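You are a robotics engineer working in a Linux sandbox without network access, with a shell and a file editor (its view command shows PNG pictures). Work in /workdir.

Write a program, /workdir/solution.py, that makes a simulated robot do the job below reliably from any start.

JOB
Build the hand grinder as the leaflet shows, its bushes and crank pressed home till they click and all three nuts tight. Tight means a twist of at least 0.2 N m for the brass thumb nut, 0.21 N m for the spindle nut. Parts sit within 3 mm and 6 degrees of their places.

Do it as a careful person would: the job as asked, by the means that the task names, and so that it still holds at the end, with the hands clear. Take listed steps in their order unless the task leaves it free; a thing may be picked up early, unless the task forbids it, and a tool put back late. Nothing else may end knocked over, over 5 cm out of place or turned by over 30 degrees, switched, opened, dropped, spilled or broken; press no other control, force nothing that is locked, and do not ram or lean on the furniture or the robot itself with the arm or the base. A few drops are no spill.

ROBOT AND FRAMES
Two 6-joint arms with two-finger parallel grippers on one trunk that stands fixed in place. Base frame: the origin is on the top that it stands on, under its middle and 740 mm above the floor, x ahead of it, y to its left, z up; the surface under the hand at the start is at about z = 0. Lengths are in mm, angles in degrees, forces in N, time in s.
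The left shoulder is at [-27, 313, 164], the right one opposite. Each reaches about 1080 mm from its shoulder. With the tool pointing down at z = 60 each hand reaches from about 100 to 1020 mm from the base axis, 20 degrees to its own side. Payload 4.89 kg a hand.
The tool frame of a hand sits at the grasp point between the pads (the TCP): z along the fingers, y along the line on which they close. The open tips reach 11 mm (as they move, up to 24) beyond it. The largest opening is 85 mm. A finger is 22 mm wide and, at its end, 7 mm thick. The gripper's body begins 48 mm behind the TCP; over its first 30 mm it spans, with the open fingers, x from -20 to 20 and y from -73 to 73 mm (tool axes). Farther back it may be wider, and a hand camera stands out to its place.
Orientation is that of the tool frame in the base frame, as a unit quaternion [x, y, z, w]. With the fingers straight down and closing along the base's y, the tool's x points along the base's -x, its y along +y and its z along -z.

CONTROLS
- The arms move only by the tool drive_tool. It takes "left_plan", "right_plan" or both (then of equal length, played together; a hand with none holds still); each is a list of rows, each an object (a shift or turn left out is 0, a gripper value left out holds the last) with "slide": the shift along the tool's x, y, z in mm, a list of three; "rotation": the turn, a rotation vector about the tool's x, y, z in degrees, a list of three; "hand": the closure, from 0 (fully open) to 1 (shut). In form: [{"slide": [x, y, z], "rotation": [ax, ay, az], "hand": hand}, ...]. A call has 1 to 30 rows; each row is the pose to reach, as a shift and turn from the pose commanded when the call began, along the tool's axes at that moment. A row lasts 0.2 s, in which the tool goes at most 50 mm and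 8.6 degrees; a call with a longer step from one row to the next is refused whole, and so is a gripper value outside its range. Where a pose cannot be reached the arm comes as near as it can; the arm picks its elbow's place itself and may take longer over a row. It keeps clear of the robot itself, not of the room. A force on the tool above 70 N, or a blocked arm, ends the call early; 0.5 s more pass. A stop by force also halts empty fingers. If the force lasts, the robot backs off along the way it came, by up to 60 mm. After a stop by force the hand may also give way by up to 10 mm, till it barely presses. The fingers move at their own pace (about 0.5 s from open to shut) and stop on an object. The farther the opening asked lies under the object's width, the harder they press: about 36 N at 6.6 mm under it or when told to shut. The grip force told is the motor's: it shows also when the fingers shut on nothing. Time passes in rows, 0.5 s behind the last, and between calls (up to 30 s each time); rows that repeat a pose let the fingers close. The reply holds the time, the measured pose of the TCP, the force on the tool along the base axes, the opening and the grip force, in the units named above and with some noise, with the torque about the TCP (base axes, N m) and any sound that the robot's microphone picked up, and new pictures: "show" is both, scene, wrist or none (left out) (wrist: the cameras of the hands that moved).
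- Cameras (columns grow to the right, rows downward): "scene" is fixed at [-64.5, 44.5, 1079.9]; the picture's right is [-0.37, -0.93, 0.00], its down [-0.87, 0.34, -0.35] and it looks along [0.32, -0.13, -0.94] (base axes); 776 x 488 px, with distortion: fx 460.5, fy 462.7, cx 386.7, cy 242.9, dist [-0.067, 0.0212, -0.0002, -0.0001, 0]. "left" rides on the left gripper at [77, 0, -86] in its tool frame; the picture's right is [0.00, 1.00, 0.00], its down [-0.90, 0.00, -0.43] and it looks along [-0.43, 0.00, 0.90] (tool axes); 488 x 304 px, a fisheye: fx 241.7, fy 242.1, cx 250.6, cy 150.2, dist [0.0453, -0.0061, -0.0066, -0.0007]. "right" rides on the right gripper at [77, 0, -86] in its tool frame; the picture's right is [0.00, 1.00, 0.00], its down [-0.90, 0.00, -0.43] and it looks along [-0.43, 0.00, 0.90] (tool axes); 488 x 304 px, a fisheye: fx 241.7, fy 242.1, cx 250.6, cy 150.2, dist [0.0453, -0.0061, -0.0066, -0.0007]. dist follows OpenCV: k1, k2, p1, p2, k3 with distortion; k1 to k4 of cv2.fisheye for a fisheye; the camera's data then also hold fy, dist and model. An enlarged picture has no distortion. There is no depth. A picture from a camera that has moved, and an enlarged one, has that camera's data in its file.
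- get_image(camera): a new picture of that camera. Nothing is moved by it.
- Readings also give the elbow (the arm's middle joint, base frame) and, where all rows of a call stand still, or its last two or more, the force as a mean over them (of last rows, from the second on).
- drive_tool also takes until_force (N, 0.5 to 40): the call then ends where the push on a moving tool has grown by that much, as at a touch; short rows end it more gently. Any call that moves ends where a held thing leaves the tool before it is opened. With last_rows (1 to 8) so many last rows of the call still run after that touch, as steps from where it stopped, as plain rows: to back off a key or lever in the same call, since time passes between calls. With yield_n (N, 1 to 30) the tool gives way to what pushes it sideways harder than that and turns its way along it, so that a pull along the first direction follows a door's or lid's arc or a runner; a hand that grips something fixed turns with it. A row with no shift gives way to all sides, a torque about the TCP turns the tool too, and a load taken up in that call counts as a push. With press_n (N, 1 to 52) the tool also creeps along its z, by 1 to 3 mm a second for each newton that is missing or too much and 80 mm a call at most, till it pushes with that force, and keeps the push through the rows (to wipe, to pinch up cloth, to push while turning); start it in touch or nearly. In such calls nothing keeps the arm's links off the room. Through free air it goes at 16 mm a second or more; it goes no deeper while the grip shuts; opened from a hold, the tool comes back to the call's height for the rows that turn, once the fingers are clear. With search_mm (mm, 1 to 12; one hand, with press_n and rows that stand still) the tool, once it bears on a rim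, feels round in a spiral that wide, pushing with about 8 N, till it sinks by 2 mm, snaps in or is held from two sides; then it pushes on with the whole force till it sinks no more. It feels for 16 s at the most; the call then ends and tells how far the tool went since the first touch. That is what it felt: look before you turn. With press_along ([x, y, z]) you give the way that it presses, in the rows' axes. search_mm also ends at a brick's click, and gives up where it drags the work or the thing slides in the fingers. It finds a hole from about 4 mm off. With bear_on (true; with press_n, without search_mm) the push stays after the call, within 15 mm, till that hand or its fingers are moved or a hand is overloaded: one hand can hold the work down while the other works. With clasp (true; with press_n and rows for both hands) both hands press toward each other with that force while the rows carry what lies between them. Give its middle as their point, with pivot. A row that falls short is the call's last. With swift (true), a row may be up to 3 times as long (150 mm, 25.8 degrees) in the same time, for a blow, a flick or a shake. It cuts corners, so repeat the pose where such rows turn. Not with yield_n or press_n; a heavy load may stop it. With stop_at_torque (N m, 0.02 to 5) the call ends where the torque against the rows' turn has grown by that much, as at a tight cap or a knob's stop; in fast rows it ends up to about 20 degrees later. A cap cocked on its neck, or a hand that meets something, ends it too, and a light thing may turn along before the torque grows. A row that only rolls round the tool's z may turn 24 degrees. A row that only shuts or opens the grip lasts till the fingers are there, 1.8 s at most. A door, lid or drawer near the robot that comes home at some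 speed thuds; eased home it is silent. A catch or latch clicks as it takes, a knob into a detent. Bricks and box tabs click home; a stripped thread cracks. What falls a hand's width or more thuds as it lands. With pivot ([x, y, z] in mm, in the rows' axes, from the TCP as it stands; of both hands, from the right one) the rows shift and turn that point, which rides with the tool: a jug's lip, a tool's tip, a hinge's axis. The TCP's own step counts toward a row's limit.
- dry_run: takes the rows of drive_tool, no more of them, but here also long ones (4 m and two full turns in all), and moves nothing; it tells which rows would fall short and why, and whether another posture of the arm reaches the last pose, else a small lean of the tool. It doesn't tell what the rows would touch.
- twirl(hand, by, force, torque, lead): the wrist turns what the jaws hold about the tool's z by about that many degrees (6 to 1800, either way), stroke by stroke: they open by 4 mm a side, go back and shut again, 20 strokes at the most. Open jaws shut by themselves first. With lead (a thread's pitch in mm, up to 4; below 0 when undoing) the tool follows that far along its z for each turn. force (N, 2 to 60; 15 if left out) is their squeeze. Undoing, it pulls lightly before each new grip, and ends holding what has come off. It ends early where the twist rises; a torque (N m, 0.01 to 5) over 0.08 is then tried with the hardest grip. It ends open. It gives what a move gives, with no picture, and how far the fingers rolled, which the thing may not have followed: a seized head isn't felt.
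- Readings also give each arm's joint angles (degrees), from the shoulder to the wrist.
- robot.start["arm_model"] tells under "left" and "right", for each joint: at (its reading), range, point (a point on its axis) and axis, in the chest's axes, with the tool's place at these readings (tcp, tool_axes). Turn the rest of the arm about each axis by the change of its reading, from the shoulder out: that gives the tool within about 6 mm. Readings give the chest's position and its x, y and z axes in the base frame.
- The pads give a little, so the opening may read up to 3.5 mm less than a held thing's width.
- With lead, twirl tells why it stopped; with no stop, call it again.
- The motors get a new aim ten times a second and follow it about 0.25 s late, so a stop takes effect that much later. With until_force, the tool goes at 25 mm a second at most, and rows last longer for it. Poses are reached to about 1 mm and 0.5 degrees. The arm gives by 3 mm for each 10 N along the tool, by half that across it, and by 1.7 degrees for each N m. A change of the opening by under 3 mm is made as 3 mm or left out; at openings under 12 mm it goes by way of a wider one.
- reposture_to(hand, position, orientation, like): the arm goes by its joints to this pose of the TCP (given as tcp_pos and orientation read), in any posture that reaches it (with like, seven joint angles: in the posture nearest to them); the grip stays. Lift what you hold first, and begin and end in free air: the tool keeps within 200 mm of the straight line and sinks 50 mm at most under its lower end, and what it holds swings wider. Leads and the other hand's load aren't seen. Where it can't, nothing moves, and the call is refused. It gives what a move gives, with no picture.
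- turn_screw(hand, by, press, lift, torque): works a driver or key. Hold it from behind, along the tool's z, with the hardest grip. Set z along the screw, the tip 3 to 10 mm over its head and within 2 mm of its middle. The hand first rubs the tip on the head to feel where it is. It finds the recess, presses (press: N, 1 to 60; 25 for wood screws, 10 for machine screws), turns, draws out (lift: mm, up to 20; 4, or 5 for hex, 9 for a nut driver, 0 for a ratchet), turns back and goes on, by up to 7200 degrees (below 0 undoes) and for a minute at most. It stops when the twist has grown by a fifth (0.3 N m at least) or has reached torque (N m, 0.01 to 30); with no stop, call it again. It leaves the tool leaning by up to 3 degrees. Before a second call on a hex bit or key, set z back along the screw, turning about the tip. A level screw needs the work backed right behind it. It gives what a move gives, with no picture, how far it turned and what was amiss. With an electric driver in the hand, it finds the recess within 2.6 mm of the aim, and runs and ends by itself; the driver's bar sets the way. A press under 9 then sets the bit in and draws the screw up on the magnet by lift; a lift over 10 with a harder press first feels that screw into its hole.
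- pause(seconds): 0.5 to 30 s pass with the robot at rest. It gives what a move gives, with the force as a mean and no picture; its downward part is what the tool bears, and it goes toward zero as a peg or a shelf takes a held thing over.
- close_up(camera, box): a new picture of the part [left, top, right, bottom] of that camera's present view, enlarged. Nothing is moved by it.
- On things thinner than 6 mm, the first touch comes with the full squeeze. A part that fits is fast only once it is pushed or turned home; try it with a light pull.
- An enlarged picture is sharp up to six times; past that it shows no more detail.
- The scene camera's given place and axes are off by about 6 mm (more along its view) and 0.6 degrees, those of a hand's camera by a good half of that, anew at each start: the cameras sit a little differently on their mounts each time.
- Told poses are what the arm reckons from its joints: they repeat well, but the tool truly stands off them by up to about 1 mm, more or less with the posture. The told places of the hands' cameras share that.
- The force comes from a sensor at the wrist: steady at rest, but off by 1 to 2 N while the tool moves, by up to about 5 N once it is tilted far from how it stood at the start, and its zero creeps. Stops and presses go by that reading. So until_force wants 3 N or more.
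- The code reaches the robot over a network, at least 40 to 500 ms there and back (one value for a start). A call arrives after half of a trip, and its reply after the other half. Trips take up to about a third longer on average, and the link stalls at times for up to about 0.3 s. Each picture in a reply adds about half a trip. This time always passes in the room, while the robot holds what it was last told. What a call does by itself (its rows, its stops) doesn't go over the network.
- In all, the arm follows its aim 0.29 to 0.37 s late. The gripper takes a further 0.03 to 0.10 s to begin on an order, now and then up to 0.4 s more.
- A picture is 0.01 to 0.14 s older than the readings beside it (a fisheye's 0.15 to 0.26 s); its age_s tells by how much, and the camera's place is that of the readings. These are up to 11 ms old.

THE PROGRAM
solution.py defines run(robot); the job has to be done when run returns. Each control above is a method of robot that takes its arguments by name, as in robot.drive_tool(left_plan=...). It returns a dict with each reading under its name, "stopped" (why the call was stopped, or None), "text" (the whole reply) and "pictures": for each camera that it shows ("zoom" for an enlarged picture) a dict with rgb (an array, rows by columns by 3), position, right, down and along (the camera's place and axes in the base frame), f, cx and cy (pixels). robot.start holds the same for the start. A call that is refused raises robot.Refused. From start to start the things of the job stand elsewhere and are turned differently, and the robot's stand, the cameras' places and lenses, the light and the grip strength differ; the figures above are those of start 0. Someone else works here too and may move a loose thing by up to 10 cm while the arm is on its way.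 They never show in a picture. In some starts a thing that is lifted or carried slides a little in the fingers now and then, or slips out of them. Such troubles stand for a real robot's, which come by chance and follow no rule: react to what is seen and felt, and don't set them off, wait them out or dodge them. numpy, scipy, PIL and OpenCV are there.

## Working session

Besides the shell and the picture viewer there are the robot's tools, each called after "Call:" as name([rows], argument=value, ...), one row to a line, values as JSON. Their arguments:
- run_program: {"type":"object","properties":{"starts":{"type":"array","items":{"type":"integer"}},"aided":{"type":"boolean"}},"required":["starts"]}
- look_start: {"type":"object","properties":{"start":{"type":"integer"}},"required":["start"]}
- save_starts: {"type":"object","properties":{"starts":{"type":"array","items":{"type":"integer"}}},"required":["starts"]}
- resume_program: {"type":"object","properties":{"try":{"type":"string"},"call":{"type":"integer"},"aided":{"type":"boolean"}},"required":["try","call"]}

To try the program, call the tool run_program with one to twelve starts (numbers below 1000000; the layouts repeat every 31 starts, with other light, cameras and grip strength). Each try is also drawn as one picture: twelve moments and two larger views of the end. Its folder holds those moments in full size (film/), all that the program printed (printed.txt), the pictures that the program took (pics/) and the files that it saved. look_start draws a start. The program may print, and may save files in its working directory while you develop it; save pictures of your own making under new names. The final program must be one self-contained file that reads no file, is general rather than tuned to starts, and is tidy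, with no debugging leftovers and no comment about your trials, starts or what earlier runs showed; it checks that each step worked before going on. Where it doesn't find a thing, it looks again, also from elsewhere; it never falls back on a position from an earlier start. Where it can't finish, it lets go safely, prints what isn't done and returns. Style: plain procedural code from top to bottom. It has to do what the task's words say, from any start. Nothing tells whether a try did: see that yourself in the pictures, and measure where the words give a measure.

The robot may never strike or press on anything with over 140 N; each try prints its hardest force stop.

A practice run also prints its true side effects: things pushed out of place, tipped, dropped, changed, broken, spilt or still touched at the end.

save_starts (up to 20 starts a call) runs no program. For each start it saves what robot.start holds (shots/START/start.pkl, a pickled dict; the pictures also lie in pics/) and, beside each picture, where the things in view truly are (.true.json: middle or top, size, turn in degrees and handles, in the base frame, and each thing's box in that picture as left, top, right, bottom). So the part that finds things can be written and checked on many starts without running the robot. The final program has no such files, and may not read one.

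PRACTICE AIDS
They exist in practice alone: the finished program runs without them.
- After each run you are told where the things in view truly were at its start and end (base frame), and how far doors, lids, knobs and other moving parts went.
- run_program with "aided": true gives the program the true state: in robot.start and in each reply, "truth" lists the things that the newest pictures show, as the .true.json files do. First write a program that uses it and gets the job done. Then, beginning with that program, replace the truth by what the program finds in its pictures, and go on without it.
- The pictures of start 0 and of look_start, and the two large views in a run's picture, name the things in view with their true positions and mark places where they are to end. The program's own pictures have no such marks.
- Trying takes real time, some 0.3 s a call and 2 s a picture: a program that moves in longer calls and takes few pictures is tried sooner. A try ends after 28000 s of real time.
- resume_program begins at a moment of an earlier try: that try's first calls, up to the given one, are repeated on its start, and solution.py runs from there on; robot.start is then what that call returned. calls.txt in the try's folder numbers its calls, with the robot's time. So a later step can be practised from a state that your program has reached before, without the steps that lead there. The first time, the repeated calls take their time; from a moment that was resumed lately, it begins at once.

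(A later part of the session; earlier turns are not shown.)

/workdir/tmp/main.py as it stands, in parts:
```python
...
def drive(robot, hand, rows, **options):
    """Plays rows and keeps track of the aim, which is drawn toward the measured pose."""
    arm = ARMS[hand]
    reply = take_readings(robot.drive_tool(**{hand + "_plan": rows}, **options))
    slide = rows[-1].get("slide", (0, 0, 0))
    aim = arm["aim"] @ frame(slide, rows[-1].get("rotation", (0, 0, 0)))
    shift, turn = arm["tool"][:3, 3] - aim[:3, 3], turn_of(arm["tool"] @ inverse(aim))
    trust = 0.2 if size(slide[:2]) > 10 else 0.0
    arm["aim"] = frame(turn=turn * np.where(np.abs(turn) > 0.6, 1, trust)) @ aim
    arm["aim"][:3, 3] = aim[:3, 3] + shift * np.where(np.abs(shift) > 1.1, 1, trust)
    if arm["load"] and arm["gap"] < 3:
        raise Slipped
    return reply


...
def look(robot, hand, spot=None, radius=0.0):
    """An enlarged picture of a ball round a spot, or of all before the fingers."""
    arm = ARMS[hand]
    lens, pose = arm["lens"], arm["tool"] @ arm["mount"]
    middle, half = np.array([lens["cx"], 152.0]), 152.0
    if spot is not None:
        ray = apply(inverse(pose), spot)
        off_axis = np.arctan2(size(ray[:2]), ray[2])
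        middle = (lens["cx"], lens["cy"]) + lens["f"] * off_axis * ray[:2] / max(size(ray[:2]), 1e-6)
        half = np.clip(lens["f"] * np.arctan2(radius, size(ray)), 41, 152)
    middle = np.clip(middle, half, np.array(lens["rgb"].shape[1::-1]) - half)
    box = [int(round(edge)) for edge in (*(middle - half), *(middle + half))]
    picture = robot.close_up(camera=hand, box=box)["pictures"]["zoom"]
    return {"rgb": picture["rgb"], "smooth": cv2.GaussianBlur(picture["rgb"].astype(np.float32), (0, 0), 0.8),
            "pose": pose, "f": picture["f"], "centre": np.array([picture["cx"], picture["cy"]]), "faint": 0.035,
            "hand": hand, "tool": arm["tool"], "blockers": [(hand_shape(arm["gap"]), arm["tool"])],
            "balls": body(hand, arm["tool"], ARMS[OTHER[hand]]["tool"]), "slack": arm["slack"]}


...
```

```bash
cd /workdir; ls runs/060_start245 runs/060_start245/film; ls runs/060_start245/pics | wc -l; awk '{printf "%s:%s:%s  ", $1,$2,$4} END{print ""}' runs/060_start245/calls.txt | cut -c1-9000 | sed 's/drive_tool/D/g; s/close_up/cu/g; s/dry_run/dr/g' | head -c 6000
```

```text
runs/060_start245:
calls.txt
film
film.png
pics
printed.txt
solution.py

runs/060_start245/film:
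00_0s.png
01_54s.png
02_105s.png
03_153s.png
04_258s.png
05_397s.png
06_619s.png
07_818s.png
08_1012s.png
09_1183s.png
10_1465s.png
11_1725s.png
342
1:0.2:cu  2:0.7:cu  3:1.3:dr  4:4.7:D  5:4.9:cu  6:5.9:dr  7:8.6:D  8:8.9:cu  9:10.9:dr  10:14.1:D  11:14.4:cu  12:15.1:dr  13:18.8:D  14:19.2:dr  15:22.5:D  16:22.8:cu  17:23.5:dr  18:27.4:D  19:27.7:cu  20:28.4:dr  21:32.4:D  22:32.6:cu  23:33.7:dr  24:39.2:D  25:42.8:D  26:43.1:cu  27:43.7:dr  28:46.9:D  29:47.2:cu  30:49.8:dr  31:54.4:D  32:54.6:cu  33:55.4:dr  34:60.3:D  35:60.6:cu  36:61.3:dr  37:64.4:D  38:64.7:cu  39:65.4:dr  40:68.5:D  41:68.8:cu  42:70.2:dr  43:75.5:D  44:80.8:D  45:84.6:D  46:84.9:cu  47:86.2:dr  48:91.5:D  49:96.9:D  50:99.5:D  51:100.0:dr  52:105.3:D  53:106.7:D  54:107.0:cu  55:108.0:dr  56:111.3:D  57:111.6:cu  58:112.2:dr  59:115.1:D  60:115.4:cu  61:115.9:dr  62:118.8:D  63:119.1:cu  64:119.7:dr  65:122.6:D  66:122.9:cu  67:123.5:dr  68:126.5:D  69:126.8:cu  70:127.3:dr  71:130.2:D  72:130.6:cu  73:131.6:dr  74:136.9:D  75:139.5:D  76:140.0:dr  77:145.3:D  78:149.3:D  79:149.6:cu  80:150.2:dr  81:153.1:D  82:153.4:cu  83:154.0:dr  84:156.9:D  85:157.2:cu  86:157.7:dr  87:160.7:D  88:162.0:D  89:162.3:cu  90:162.9:dr  91:165.8:D  92:166.1:cu  93:166.6:dr  94:169.6:D  95:169.9:cu  96:184.0:dr  97:186.6:D  98:186.9:cu  99:187.7:dr  100:193.1:D  101:194.6:D  102:194.9:cu  103:201.9:D  104:202.2:dr  105:204.4:D  106:204.7:dr  107:206.3:dr  108:206.6:cu  109:208.1:D  110:210.1:D  111:212.0:D  112:213.8:D  113:215.3:dr  114:218.9:D  115:219.2:cu  116:219.7:cu  117:221.3:D  118:222.8:D  119:224.9:D  120:226.4:D  121:228.2:D  122:228.5:cu  123:230.8:D  124:231.2:dr  125:233.0:D  126:236.3:D  127:237.7:D  128:238.2:dr  129:241.1:D  130:242.5:D  131:242.8:cu  132:243.5:dr  133:246.4:D  134:246.7:cu  135:253.7:D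  136:254.1:dr  137:257.6:D  138:257.9:dr  139:259.4:dr  140:259.7:cu  141:261.2:D  142:263.2:D  143:265.2:D  144:266.9:D  145:268.4:dr  146:271.4:D  147:273.2:D  148:275.1:D  149:275.4:cu  150:276.1:dr  151:279.6:D  152:279.9:cu  153:280.7:dr  154:286.0:D  155:289.6:D  156:289.9:cu  157:291.5:D  158:293.2:D  159:293.9:dr  160:299.3:D  161:302.6:D  162:303.0:dr  163:306.2:D  164:306.5:cu  165:307.2:dr  166:309.9:D  167:310.2:cu  168:310.9:dr  169:314.1:D  170:315.4:D  171:315.7:cu  172:316.6:dr  173:318.8:D  174:319.1:cu  175:319.8:dr  176:322.9:D  177:323.2:cu  178:333.3:D  179:333.7:dr  180:337.5:D  181:337.8:dr  182:338.4:dr  183:338.7:cu  184:340.3:D  185:342.0:D  186:344.0:D  187:345.7:D  188:346.4:dr  189:349.1:D  190:349.4:cu  191:349.9:cu  192:351.5:D  193:353.1:D  194:355.2:D  195:356.8:D  196:358.5:D  197:358.8:cu  198:361.3:D  199:361.7:dr  200:363.4:D  201:366.8:D  202:368.1:D  203:368.6:dr  204:371.6:D  205:372.9:D  206:373.4:dr  207:376.3:D  208:376.6:cu  209:377.4:dr  210:382.7:D  211:384.3:D  212:384.6:cu  213:390.8:dr  214:393.6:D  215:394.9:D  216:396.7:D  217:397.1:dr  218:402.5:D  219:403.8:D  220:405.2:D  221:405.5:dr  222:407.2:dr  223:407.5:cu  224:409.1:D  225:411.0:D  226:413.0:D  227:414.7:D  228:416.5:dr  229:418.8:D  230:420.4:D  231:422.3:D  232:423.7:D  233:425.4:D  234:425.9:dr  235:427.7:D  236:428.0:cu  237:428.7:dr  238:433.0:D  239:433.3:cu  240:434.2:dr  241:437.3:D  242:437.6:cu  243:438.4:dr  244:443.5:D  245:443.8:cu  246:448.1:D  247:448.5:dr  248:452.0:D  249:452.3:dr  250:453.7:dr  251:454.0:cu  252:455.5:D  253:457.5:D  254:459.4:D  255:461.2:D  256:462.6:dr  257:465.8:D  258:466.1:cu  259:468.2:D  260:469.6:D  261:471.6:D  262:473.1:D  263:474.9:D  264:475.4:dr  265:477.1:D  266:477.4:cu  267:478.1:dr  268:483.5:D  269:485.1:D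  270:485.4:cu  271:488.6:dr  272:494.0:D  273:499.3:D  274:501.1:D  275:501.6:dr  276:506.9:D  277:508.6:D  278:508.9:dr  279:509.7:dr  280:510.0:cu  281:511.6:D  282:513.5:D  283:515.5:D  284:517.2:D  285:518.0:dr  286:522.9:D  287:523.2:cu  288:524.2:cu  289:525.8:D  290:527.3:D  291:529.3:D  292:530.9:D  293:532.6:D  294:532.9:cu  295:535.3:D  296:535.8:dr  297:539.9:D  298:543.3:D  299:544.8:D  300:546.8:D  301:547.1:dr  302:548.9:D  303:550.2:D  304:553.6:D  305:555.6:D  306:556.2:dr  307:558.9:D  308:560.2:D  309:560.5:cu  310:561.3:dr  311:566.7:D  312:569.0:D  313:570.4:D  314:570.7:cu  315:573.5:dr  316:577.4:D  317:577.8:dr  318:582.8:D  319:583.2:dr  320:588.5:D  321:590.1:D  322:590.4:cu  323:591.1:dr  324:594.4:D  325:594.7:cu  326:595.4:dr  327:598.3:D  328:598.7:dr  329:601.6:D  330:601.9:cu  331:603.8:dr  332:606.3:D  333:606.6:cu  334:607.3:dr  335:611.1:D  336:611.4:cu  337:619.5:dr  338:621.6:D  339:623.2:D  340:623.6:dr  341:627.6:D  342:627.9:dr  343:628.5:dr  344:628.8:cu  345:630.3:D  346:632.1:D  347:634.0:D  348:635.5:D  349:637.1:D  350:639.0:D  351:640.4:D  352:642.1:D  353:642.6:dr  354:644.4:D  355:644.7:cu  356:645.4:dr  357:649.8:D  358:650.1:cu  359:650.8:dr  360:653.5:D  361:653.8:cu  362:656.6:dr  363:658.8:D  364:659.1:cu  365:659.8:dr  366:662.9:D  367:663.2:cu  368:672.9:D  369:673.4:dr  370:677.5:D  371:677.8:dr  372:678.4:dr  373:678.7:cu  374:680.2:D  375:682.0:D  376:683.9:D  377:685.3:D  378:686.9:D  379:688.8:D  380:690.2:D  381:691.9:D  382:692.4:dr  383:694.1:D  384:694.5:cu  385:695.1:dr  386:698.9:D  387:699.2:cu  388:699.9:dr  389:704.0:D  390:704.4:cu  391:706.9:dr  392:709.0:D  393:709.3:cu  394:710.0:dr  395:713.2:D  396:713.5:cu  397:723.7:D  398:724.2:dr  399:728.5:D  400:728.8:dr  401:729.5:dr  402:729.8:cu  403:731.3:D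  404:733.2:D  405:735.2:D  406:736.5:D  407:738.3:D  408:740.2:D  409:741.6:D  410:743.3:D  411:743.8:dr  412:746.4:D  413:746.7:cu  414:747.4:dr  415:750.7:D  416:751.0:cu  417:751.7:dr  418:755.1:D  419:755.4:cu  420:757.9:dr  421:760.0:D  422:760.3:cu  423:761.1:dr  424:764.8:D  425:765.1:cu  426:775.6:D  427:776.1:dr  428:780.4:D  429:780.7:dr  430:781.4:dr  431:781.7:cu  432:782.4:dr  433:784.8:D  434:785.1:cu  435:785.8:dr  436:788.9:D  437:789.2:cu  438:798.2:dr  439:803.5:D  440:804.9:D  441:805.3:dr  442:809.7:driv
```

View /workdir/runs/060_start245/film.png

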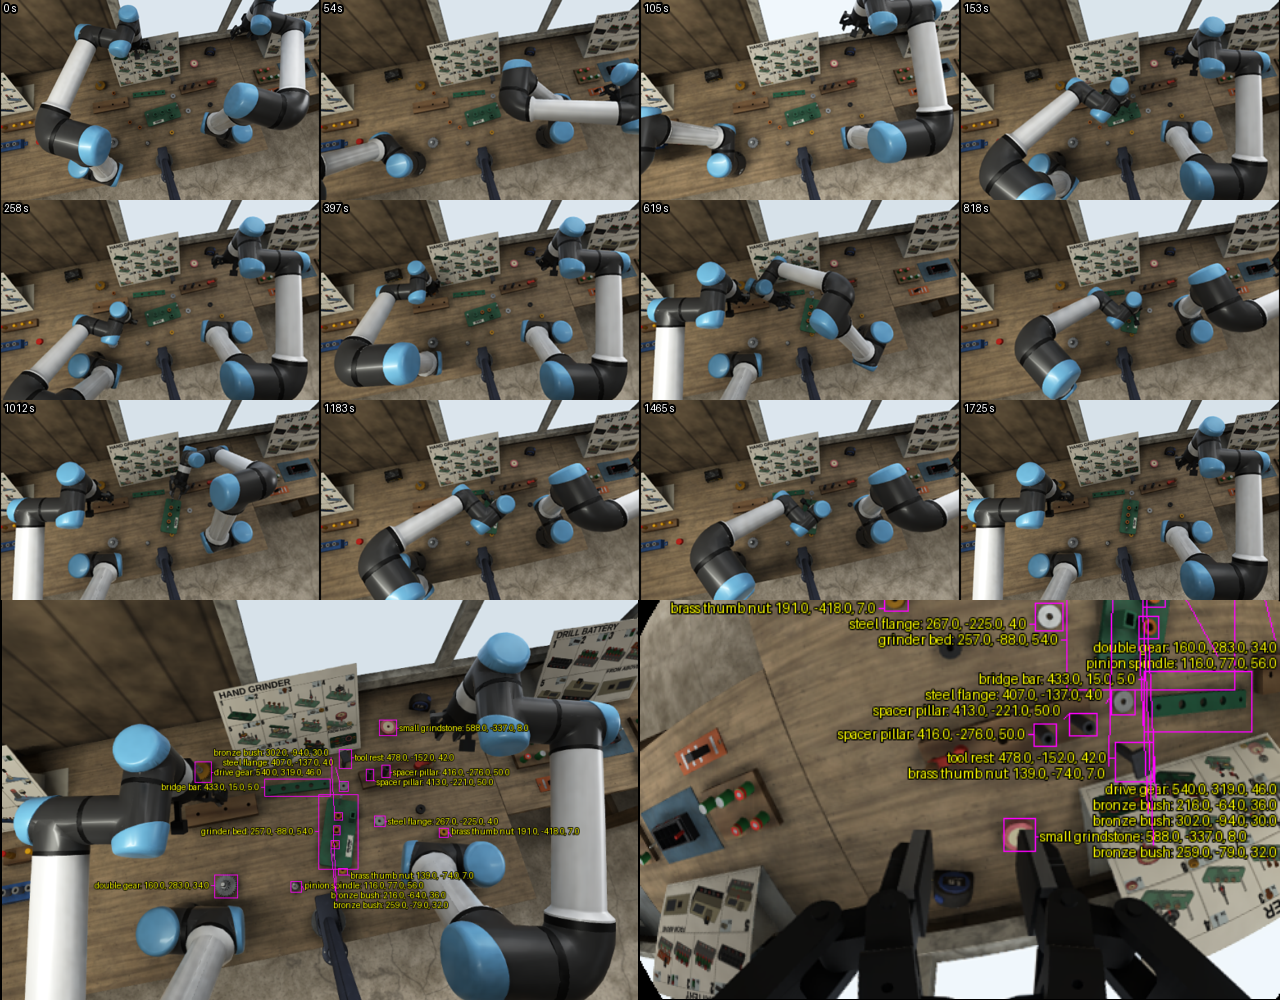

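```bash
cd /workdir; ls runs/060_start245/pics | tr '\n' ' ' | cut -c1-2600; cat runs/060_start245/printed.txt | head -12; sed -n 225,312p runs/060_start245/calls.txt | cut -c1-120 | grep -v "dry_run$" | tr '\n' ';'
```

```text
000_left.json 000_left.png 000_right.json 000_right.png 000_scene.json 000_scene.png 001_zoom.json 001_zoom.png 002_zoom.json 002_zoom.png 005_zoom.json 005_zoom.png 009_zoom.json 009_zoom.png 013_zoom.json 013_zoom.png 019_zoom.json 019_zoom.png 023_zoom.json 023_zoom.png 026_zoom.json 026_zoom.png 032_zoom.json 032_zoom.png 036_zoom.json 036_zoom.png 040_zoom.json 040_zoom.png 044_zoom.json 044_zoom.png 047_zoom.json 047_zoom.png 051_zoom.json 051_zoom.png 058_zoom.json 058_zoom.png 070_zoom.json 070_zoom.png 074_zoom.json 074_zoom.png 077_zoom.json 077_zoom.png 081_zoom.json 081_zoom.png 084_zoom.json 084_zoom.png 088_zoom.json 088_zoom.png 091_zoom.json 091_zoom.png 100_zoom.json 100_zoom.png 104_zoom.json 104_zoom.png 107_zoom.json 107_zoom.png 112_zoom.json 112_zoom.png 115_zoom.json 115_zoom.png 118_zoom.json 118_zoom.png 122_zoom.json 122_zoom.png 127_zoom.json 127_zoom.png 134_zoom.json 134_zoom.png 142_zoom.json 142_zoom.png 143_zoom.json 143_zoom.png 149_zoom.json 149_zoom.png 159_zoom.json 159_zoom.png 163_zoom.json 163_zoom.png 170_zoom.json 170_zoom.png 180_zoom.json 180_zoom.png 183_zoom.json 183_zoom.png 188_zoom.json 188_zoom.png 197_zoom.json 197_zoom.png 200_zoom.json 200_zoom.png 204_zoom.json 204_zoom.png 208_zoom.json 208_zoom.png 211_zoom.json 211_zoom.png 218_zoom.json 218_zoom.png 225_zoom.json 225_zoom.png 226_zoom.json 226_zoom.png 233_zoom.json 233_zoom.png 245_zoom.json 245_zoom.png 249_zoom.json 249_zoom.png 261_zoom.json 261_zoom.png 275_zoom.json 275_zoom.png 278_zoom.json 278_zoom.png 281_zoom.json 281_zoom.png 285_zoom.json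 285_zoom.png 291_zoom.json 291_zoom.png 298_zoom.json 298_zoom.png 307_zoom.json 307_zoom.png 311_zoom.json 311_zoom.png 322_zoom.json 322_zoom.png 330_zoom.json 330_zoom.png 331_zoom.json 331_zoom.png 337_zoom.json 337_zoom.png 353_zoom.json 353_zoom.png 358_zoom.json 358_zoom.png 367_zoom.json 367_zoom.png 370_zoom.json 370_zoom.png 375_zoom.json 375_zoom.png 378_zoom.json 378_zoom.png 381_zoom.json 381_zoom.png 390_zoom.json 390_zoom.png 401_zoom.json 401_zoom.png 404_zoom.json 404_zoom.png 408_zoom.json 408_zoom.png 411_zoom.json 411_zoom.png 414_zoom.json 414_zoom.png 420_zoom.json 420_zoom.png 432_zoom.json 432_zoom.png 435_zoom.json 435_zoom.png 438_zoom.json 438_zoom.png 441_zoom.json 441_zoom.png 444_zoom.json 444_zoom.png 451_zoom.json 451_zoom.png 462_zoom.json 462_zoom.png 465_zoom.json 465_zoom.png 468_zoom.json 468_zoom.png 471_zoom.json 471_zoom.png 474_zoom.json 474_zoom.png 481_zoom.json 481_zoom.png 484_zoom.json 484_zoom.png 487_zoom.json 487_zoom.png 496_zoom.json 496_zoom.png 511_
The bush has slipped out of the fingers.
The bush isn't in its place yet.
The bush has slipped out of the fingers.
The bush isn't in its place yet.
The bush isn't in its place yet.
The bush isn't in its place yet.
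The bush has slipped out of the fingers.
The bush isn't in its place yet.
The bush has slipped out of the fingers.
The bush isn't in its place yet.
The bush has slipped out of the fingers.
The bush isn't in its place yet.
225 411.0 s drive_tool;226 413.0 s drive_tool;227 414.7 s drive_tool;229 418.8 s drive_tool;230 420.4 s drive_tool;231 422.3 s drive_tool;232 423.7 s drive_tool;233 425.4 s drive_tool;235 427.7 s drive_tool;236 428.0 s close_up;238 433.0 s drive_tool;239 433.3 s close_up;241 437.3 s drive_tool;242 437.6 s close_up;244 443.5 s drive_tool;245 443.8 s close_up;246 448.1 s drive_tool;248 452.0 s drive_tool;251 454.0 s close_up;252 455.5 s drive_tool;253 457.5 s drive_tool;254 459.4 s drive_tool;255 461.2 s drive_tool;257 465.8 s drive_tool;258 466.1 s close_up;259 468.2 s drive_tool;260 469.6 s drive_tool;261 471.6 s drive_tool;262 473.1 s drive_tool;263 474.9 s drive_tool;265 477.1 s drive_tool;266 477.4 s close_up;268 483.5 s drive_tool;269 485.1 s drive_tool;270 485.4 s close_up;272 494.0 s drive_tool;273 499.3 s drive_tool;274 501.1 s drive_tool;276 506.9 s drive_tool;277 508.6 s drive_tool;280 510.0 s close_up;281 511.6 s drive_tool;282 513.5 s drive_tool;283 515.5 s drive_tool;284 517.2 s drive_tool;286 522.9 s drive_tool;287 523.2 s close_up;288 524.2 s close_up;289 525.8 s drive_tool;290 527.3 s drive_tool;291 529.3 s drive_tool;292 530.9 s drive_tool;293 532.6 s drive_tool;294 532.9 s close_up;295 535.3 s drive_tool;297 539.9 s drive_tool;298 543.3 s drive_tool;299 544.8 s drive_tool;300 546.8 s drive_tool;302 548.9 s drive_tool;303 550.2 s drive_tool;304 553.6 s drive_tool;305 555.6 s drive_tool;307 558.9 s drive_tool;308 560.2 s drive_tool;309 560.5 s close_up;311 566.7 s drive_tool;312 569.0 s drive_tool;
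```

```bash
cd /workdir; cat > dev/zooms.py <<'E'
import sys,glob,cv2,numpy as np,re
run,a,b=sys.argv[1],int(sys.argv[2]),int(sys.argv[3]); S=int(sys.argv[4]) if len(sys.argv)>4 else 330
calls=[int(l.split()[0]) for l in open(f'runs/{run}/calls.txt') if 'close_up' in l]
files=sorted(glob.glob(f'runs/{run}/pics/*_zoom.png'),key=lambda f:int(f.split('/')[-1].split('_')[0]))
ims=[]
for c,f in zip(calls,files):
    if a<=c<=b:
        im=cv2.resize((255*(cv2.imread(f)/255.)**0.75).astype(np.uint8),(S,S),interpolation=cv2.INTER_AREA); cv2.putText(im,str(c),(4,18),0,0.6,(0,255,255),2); ims.append(im)
n=1980//S
while len(ims)%n: ims.append(ims[0]*0)
cv2.imwrite('tmp/a.png',np.vstack([np.hstack(ims[i:i+n]) for i in range(0,len(ims),n)]))
print(len(calls),len(files))
E
python dev/zooms.py 060_start245 223 356
```

```text
168 168
```

View /workdir/tmp/a.png

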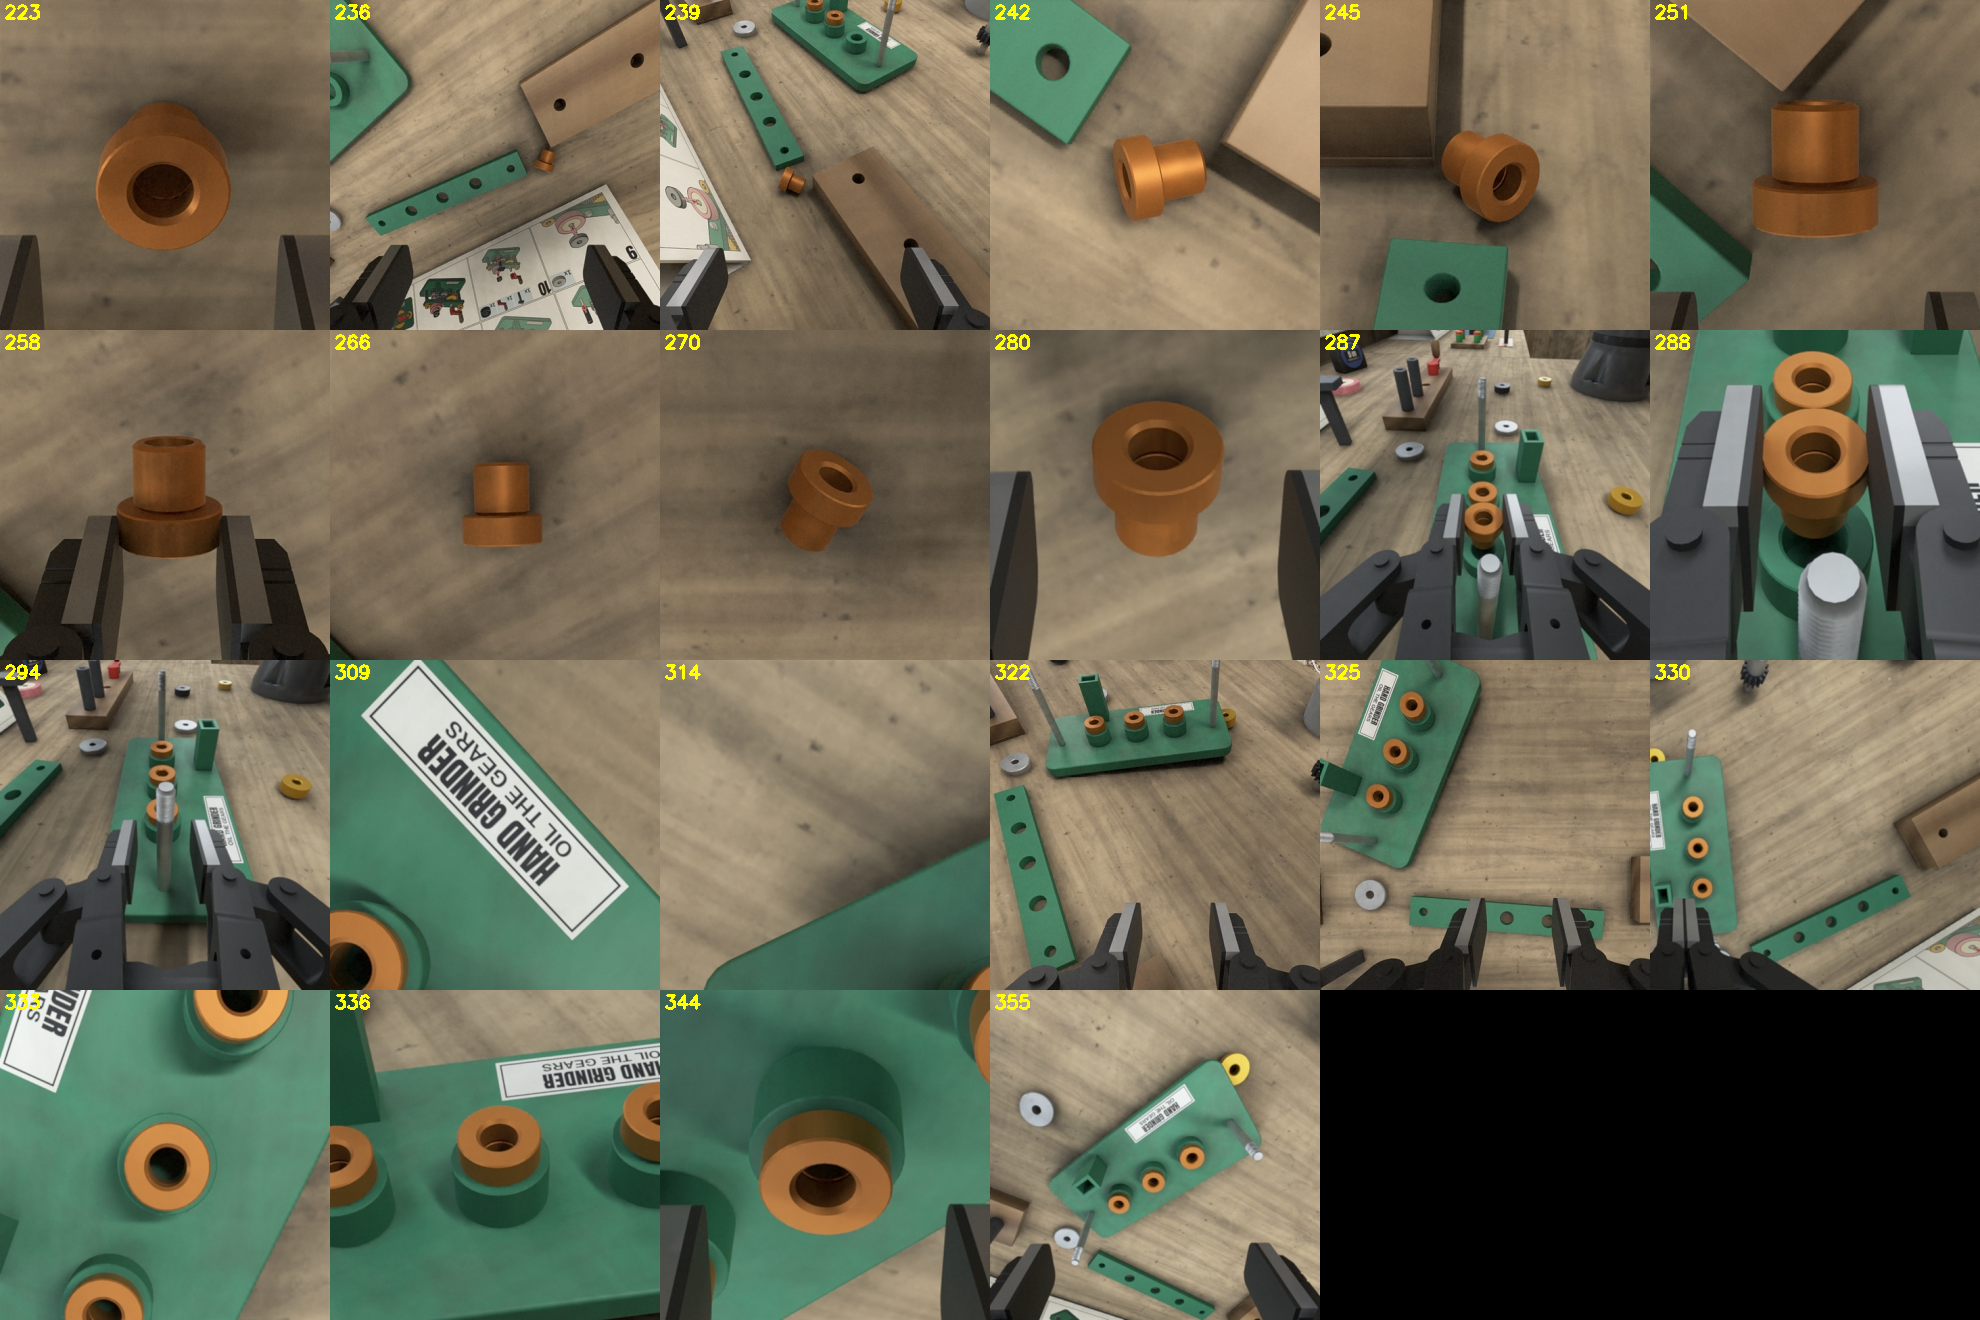

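```bash
cd /workdir; grep -n "set_gap\|^ANY" src/*.py | cut -c1-170; sed -n 170,309p src/40_move.py; sed -n 340,350p src/40_move.py; cat src/50_measure.py
```

```text
src/40_move.py:271:def set_gap(robot, hand, gap, rows=2):
src/60_grasp.py:7:ANY = tuple(range(0, 360, 15))
src/70_steps.py:44:    set_gap(robot, hand, plan["gap"])
src/70_steps.py:55:        set_gap(robot, hand, 0, 4)
src/70_steps.py:66:    set_gap(robot, hand, gap)
src/70_steps.py:264:        set_gap(robot, hand, gap)
src/70_steps.py:337:    set_gap(robot, holder, 68)
src/70_steps.py:343:        set_gap(robot, holder, 0, 4)
src/70_steps.py:353:    set_gap(robot, hand, width + 8)
src/70_steps.py:358:        set_gap(robot, hand, 0, 4)
src/70_steps.py:366:        set_gap(robot, hand, width + 8, 3)
src/70_steps.py:380:        set_gap(robot, hand, width + 8)
src/70_steps.py:432:    set_gap(robot, hand, gap)
src/70_steps.py:440:    set_gap(robot, hand, 85)
src/70_steps.py:553:            set_gap(robot, hand, 0, 4)


def route(hand, start, goal, gap, load=None):
    """A clear way to the goal, or None. A load is kept low, an empty hand above all that the bench may hold."""
    things, step = standing(*named("wall"), *(load or ())[:1]) + [MAST, FEET], 26 if load else 44
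    limit = min(arm_room(hand, start), max(arm_room(hand, goal), -10), 0) - 1
    sagging = load and (load[0], inverse(start) @ raised(start, -8) @ load[1])

    def clear(tool, margin, *loads):
        return (all(room_at(hand_points(tool, gap, held), 0, things) >= margin for held in loads)
                and arm_room(hand, tool) >= limit)

    def lifted(poses):
        lows = np.array([lowest(tool, gap, load) for tool in poses])
        gone = np.cumsum([0] + [size(b[:2, 3] - a[:2, 3]) for a, b in zip(poses, poses[1:])])
        ramp = np.minimum(lows[0] + 0.8 * gone, lows[-1] + 0.8 * (gone[-1] - gone))
        heights = np.full(len(lows), 22.0) if load else np.maximum(lows, np.minimum(ramp, 135))
        heights[[0, -1]] = lows[[0, -1]]
        for k, tool in enumerate(poses):
            while not clear(raised(tool, heights[k] - lows[k]), 8, load, *[sagging] * bool(load)):
                heights[k] += 8 + heights[k] / 12
                if heights[k] > 520:
                    return None
        heights = maximum_filter1d(heights, 3)
        poses = [raised(tool, rise) for tool, rise in zip(poses, heights - lows)]
        for end, above in ((start, poses[0]), (goal, poses[-1])):
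            margin = min(room_at(hand_points(end, gap), 0, things), 8) - 1.5
            if not all(clear(tool, margin, None) for tool in line(end, above, 12)):
                return None
        if min(arm_room(hand, tool) for tool in poses) >= limit:
            return (heights + 30).sum(), [start] + poses + [goal]

    ends, aside, ways = (posture(hand, start), posture(hand, goal)), np.cross(UP, goal[:3, 3] - start[:3, 3]), []
    halfway = tool_of(hand, sum(ends) / 2)
    bent = [[frame(bend * aside / max(size(aside), 200)) @ halfway] for bend in (0, 80, -80, 170, -170)]
    drawn_in = [[tool_of(hand, np.array([end[0], reach, 610, *end[3:5] * bool(load), end[5]])) for end in ends]
                for reach in (420, 280)]
    for stops in bent + drawn_in:
        if ways and (not load or size(aside) < 120 or len(stops) > 1):
            break
        legs = zip([start] + stops, stops + [goal])
        way = lifted([start] + [tool for a, b in legs for tool in sweep(hand, a, b, step)])
        ways += [way] * bool(way)
    if not ways:
        return None
    poses = min(ways, key=lambda way: way[0])[1]
    legs = [(a, b) for a, b in zip(poses, poses[1:]) if sum(apart(a, b)) > 0.01]
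    return [tool for a, b in legs for tool in line(a, b, step + 3)] or [goal]


def reachable(robot, hand, poses):
    """Asks the robot whether the arm can follow these poses."""
    poses = poses[::-1][::1 + len(poses) // 30][::-1]
    try:
        return "fall short" not in robot.dry_run(**{hand + "_plan": rows_to(hand, poses)})["text"]
    except robot.Refused:
        return True


def follow(robot, hand, poses, **options):
    """Moves through the poses and comes to rest; gives the reason if the robot stopped short."""
    while poses:
        rows = rows_to(hand, poses[:22])
        poses = poses[22:]
        stopped = drive(robot, hand, rows + rows[-1:] * (not poses), **options)["stopped"]
        if stopped or poses and apart(ARMS[hand]["aim"], poses[0])[0] > 49.5:
            return stopped or "fell short"
    return None


def go_straight(robot, hand, goal, step=40.0, **options):
    return follow(robot, hand, line(ARMS[hand]["aim"], goal, step), **options)


def make_headroom(robot, hand):
    """Shifts a hand a little if its arm has no room to rise from where it is."""
    arm = ARMS[hand]

    def headroom(shift):
        way = line(arm["aim"], frame(shift) @ arm["aim"], 10)
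        free = all(room_at(hand_points(tool, arm["gap"], arm["load"]), 0, standing()) > 3 for tool in way)
        return min(arm_room(hand, tool) for tool in (way[-1], raised(way[-1], 40))) if free else -np.inf

    if arm_room(hand, raised(arm["aim"], 40)) < 0:
        shift = max(40 * BALL[BALL[:, 2] >= 0], key=headroom)
        if headroom(shift) > arm_room(hand, raised(arm["aim"], 40)) + 5:
            go_straight(robot, hand, frame(shift) @ arm["aim"], 15)


def travel(robot, hand, goal):
    """Goes to the goal by a clear way; tells whether the tool got there."""
    arm = ARMS[hand]
    make_headroom(robot, hand)
    poses = route(hand, arm["aim"], goal, arm["gap"], arm["load"])
    if poses is None or not reachable(robot, hand, poses) or follow(robot, hand, poses):
        return False
    if 1.2 < max(apart(arm["tool"], goal)) < 25:
        go_straight(robot, hand, goal)
    return max(apart(arm["tool"], goal)) < 3


def set_gap(robot, hand, gap, rows=2):
    return drive(robot, hand, [{"hand": float(np.clip(1 - gap / 85.4, 0, 1))}] * rows)


def parking(hand, spots):
    """Resting poses for an arm while the other works at these spots, the best first."""
    columns = np.vstack([np.linspace((*spot[:2], 100), (*spot[:2], 450), 5) for spot in spots])
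    columns = np.vstack([columns, (columns + foot(OTHER[hand])) / 2 + (0, 0, 350)])
    stances = [posture(OTHER[hand], pointing_down((*spot[:2], 80), 0)) for spot in spots]
    needed = np.vstack([columns] + [links(OTHER[hand], stance)[10:, :3] for stance in stances])
    tools = [tool_of(hand, np.array([SIDE[hand] * swing, reach, 610, 0, 0, 0]))
             for swing, reach in ((-35, 280), (-10, 280), (15, 280), (45, 360), (80, 420), (115, 420))]
    if lowest(ARMS[hand]["aim"], 85) > 150:
        tools.append(ARMS[hand]["aim"])

    def worth(tool):
        balls = arm_balls(hand, tool)[8:]
        return min((cdist(needed, balls[:, :3]) - balls[:, 3]).min(), 190) - effort(hand, tool) / 2

    return sorted((tool for tool in tools if arm_room(hand, tool) > 0), key=worth, reverse=True) or [ARMS[hand]["aim"]]


def make_way(robot, hand, spots):
    """Gets the other arm out of the way of this hand's work at these spots."""
    other = OTHER[hand]
    for tool in parking(other, spots):
        if max(apart(tool, ARMS[other]["aim"])) < 5 or travel(robot, other, tool):
            return


# ------------------------------------------------------------------ looking


def body(hand, tool, other):
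    """The robot as the balls that may block a hand's view."""
    mast = [(-5, 0, 20, 50)] + [(-60, 0, z, 70) for z in range(80, 700, 70)]
    return np.vstack([links(hand, posture(hand, tool))[:-6], arm_balls(OTHER[hand], other), mast])


    return size(change / (5, 45, 45, 8, 8, 8))


def go_to_one(robot, hand, tools):
    """Goes to the first of these poses that has room and can be reached."""
    arm = ARMS[hand]
    clear = (tool for tool in tools if arm_room(hand, tool) > 8 and lowest(tool, arm["gap"], arm["load"]) > 15
             and room_at(hand_points(tool, arm["gap"], arm["load"]), 0, standing()) > 12)
    return any(travel(robot, hand, tool) for tool in islice(clear, 6))




# ------------------------------------------------------------------ measuring


def new_thing(name, pose, shape=None):
    return {"name": name, "pose": pose, "shape": [dict(prism) for prism in shape or SHAPES[name]]}


def neighbours(thing):
    """The shapes and poses of the things that may hide this one."""
    middle, radius = bulk(thing)
    return [(other["shape"], other["pose"]) for other in THINGS if other is not thing and other["name"] in SHAPES
            and size(bulk(other)[0] - middle) < radius + bulk(other)[1] + 40]


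def read_teeth(views, thing, others):
    """Turns each wheel of a thing so that its teeth lie on those in the views."""
    for prism in thing["shape"]:
        if not prism["teeth"]:
            continue
        turns = np.linspace(0, 360 / prism["teeth"], 36, endpoint=False)
        scores = np.zeros(len(turns))
        ring, along = (at_height(xy, z) for xy, z in zip(tooth_outline(prism), (prism["high"], 0)))
        for view in views:
            seen = in_sight(view, apply(thing["pose"], ring), [(thing["shape"], thing["pose"])] + others)
            for k, turn in enumerate(turns if seen.sum() > 20 else ()):
                pose = thing["pose"] @ frame((*prism["at"], 0), (0, 0, turn)) @ frame((*-prism["at"], 0))
                pixels, normals = pixels_and_normals(view, apply(pose, ring[seen]), along[seen] @ pose[:3, :3].T)
                slope = contrast(view, pixels, normals, 1).mean(1)
                scores[k] += (slope / (slope + 2 * view["faint"])).sum()
        prism["phase"] += turns[(2 * scores + np.roll(scores, 1) + np.roll(scores, -1)).argmax()]


def measure(views, thing, reach, give):
    """Puts a thing where the views show it, at most reach away; gives how well they bear it out."""
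    others, shape = neighbours(thing), thing["shape"]
    if reach:
        thing["pose"] = slide_to_edges(views[0], shape, thing["pose"], np.eye(3)[:2], reach, others)
    for _ in range(2 if any(prism["teeth"] for prism in shape) else 1):
        read_teeth(views, thing, others)
        thing["pose"] = fit(views, shape, thing["pose"], np.array(give), others=others)
    agreed = []
    for view in views:
        alone = fit([view], shape, thing["pose"], np.array([0.7, 0.7, 0.7, 0, 0, 0]), others=others)
        shift = (alone - thing["pose"])[:3, 3]
        shift *= min(1, 0.7 * view["slack"] / max(size(shift), 0.1))
        agreed.append(support(view, shape, frame(shift) @ thing["pose"], others))
    return min(agreed)


def calibrate(robot, hand, thing):
    """Finds how the camera sits on a hand, from views of one thing from all round."""
    arm, views = ARMS[hand], []
    middle, radius = bulk(thing)
    middle = middle * (1, 1, 0.4)
    swing = posture(hand, pointing_down(middle, 0))[0]
    turns = (-135, -80, -25, 30, 85, 140)
    if posture(hand, arm["tool"])[5] * SIDE[hand] > 0:
        turns = turns[::-1]
    for turn, above in zip(turns, (22, 4, 22, 4, 22, 4)):
        tools = [viewpoint(middle, far, swing + turn + more, 25.5 + above - pitch, above)
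                 for pitch in (0, 15, -15, 30) for far in (140 + radius, 220 + radius) for more in (0, -20, 20)]
        if go_to_one(robot, hand, tools):
            views.append(look(robot, hand, middle, radius))
    matches, others, shape = [], neighbours(thing), thing["shape"]
    for view in views:
        pose = slide_to_edges(view, shape, thing["pose"], np.eye(3)[:2], 14, others)
        pose = fit([view], shape, pose, np.array([5, 5, 5, 1, 1, 3]), others=others, reach=3)
        if support(view, shape, pose, others) > 0.3:
            points, tangents = edges(view, shape, pose, others)
            pixels, normals = pixels_and_normals(view, apply(pose, points), tangents @ pose[:3, :3].T)
            offset, trust = nearest_edges(view, pixels, normals, 1.0)
            matches.append((view, points, pixels + offset[:, None] * normals, normals * np.sqrt(trust)[:, None]))
    if len(matches) < 3:
        return False

    def misfit(x):
        camera = CAMERA_MOUNT @ frame(x[:3], x[3:6])
        pose = frame((*x[6:8], 0)) @ thing["pose"] @ frame(turn=(0, 0, x[8]))
        errors = [((project({**view, "pose": view["tool"] @ camera}, apply(pose, points)) - pixels) * normals).sum(1)
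                  for view, points, pixels, normals in matches]
        return np.concatenate(errors + [x / (1.5, 1.5, 2.5, 0.2, 0.2, 0.2, 9, 9, 9)])

    best = least_squares(misfit, np.zeros(9), loss="soft_l1")
    if np.median(np.abs(best.fun)) > 1.0:
        return False
    arm.update(mount=CAMERA_MOUNT @ frame(best.x[:3], best.x[3:6]), slack=1.5)
    thing["pose"] = frame((*best.x[6:8], 0)) @ thing["pose"] @ frame(turn=(0, 0, best.x[8]))
    return True
```

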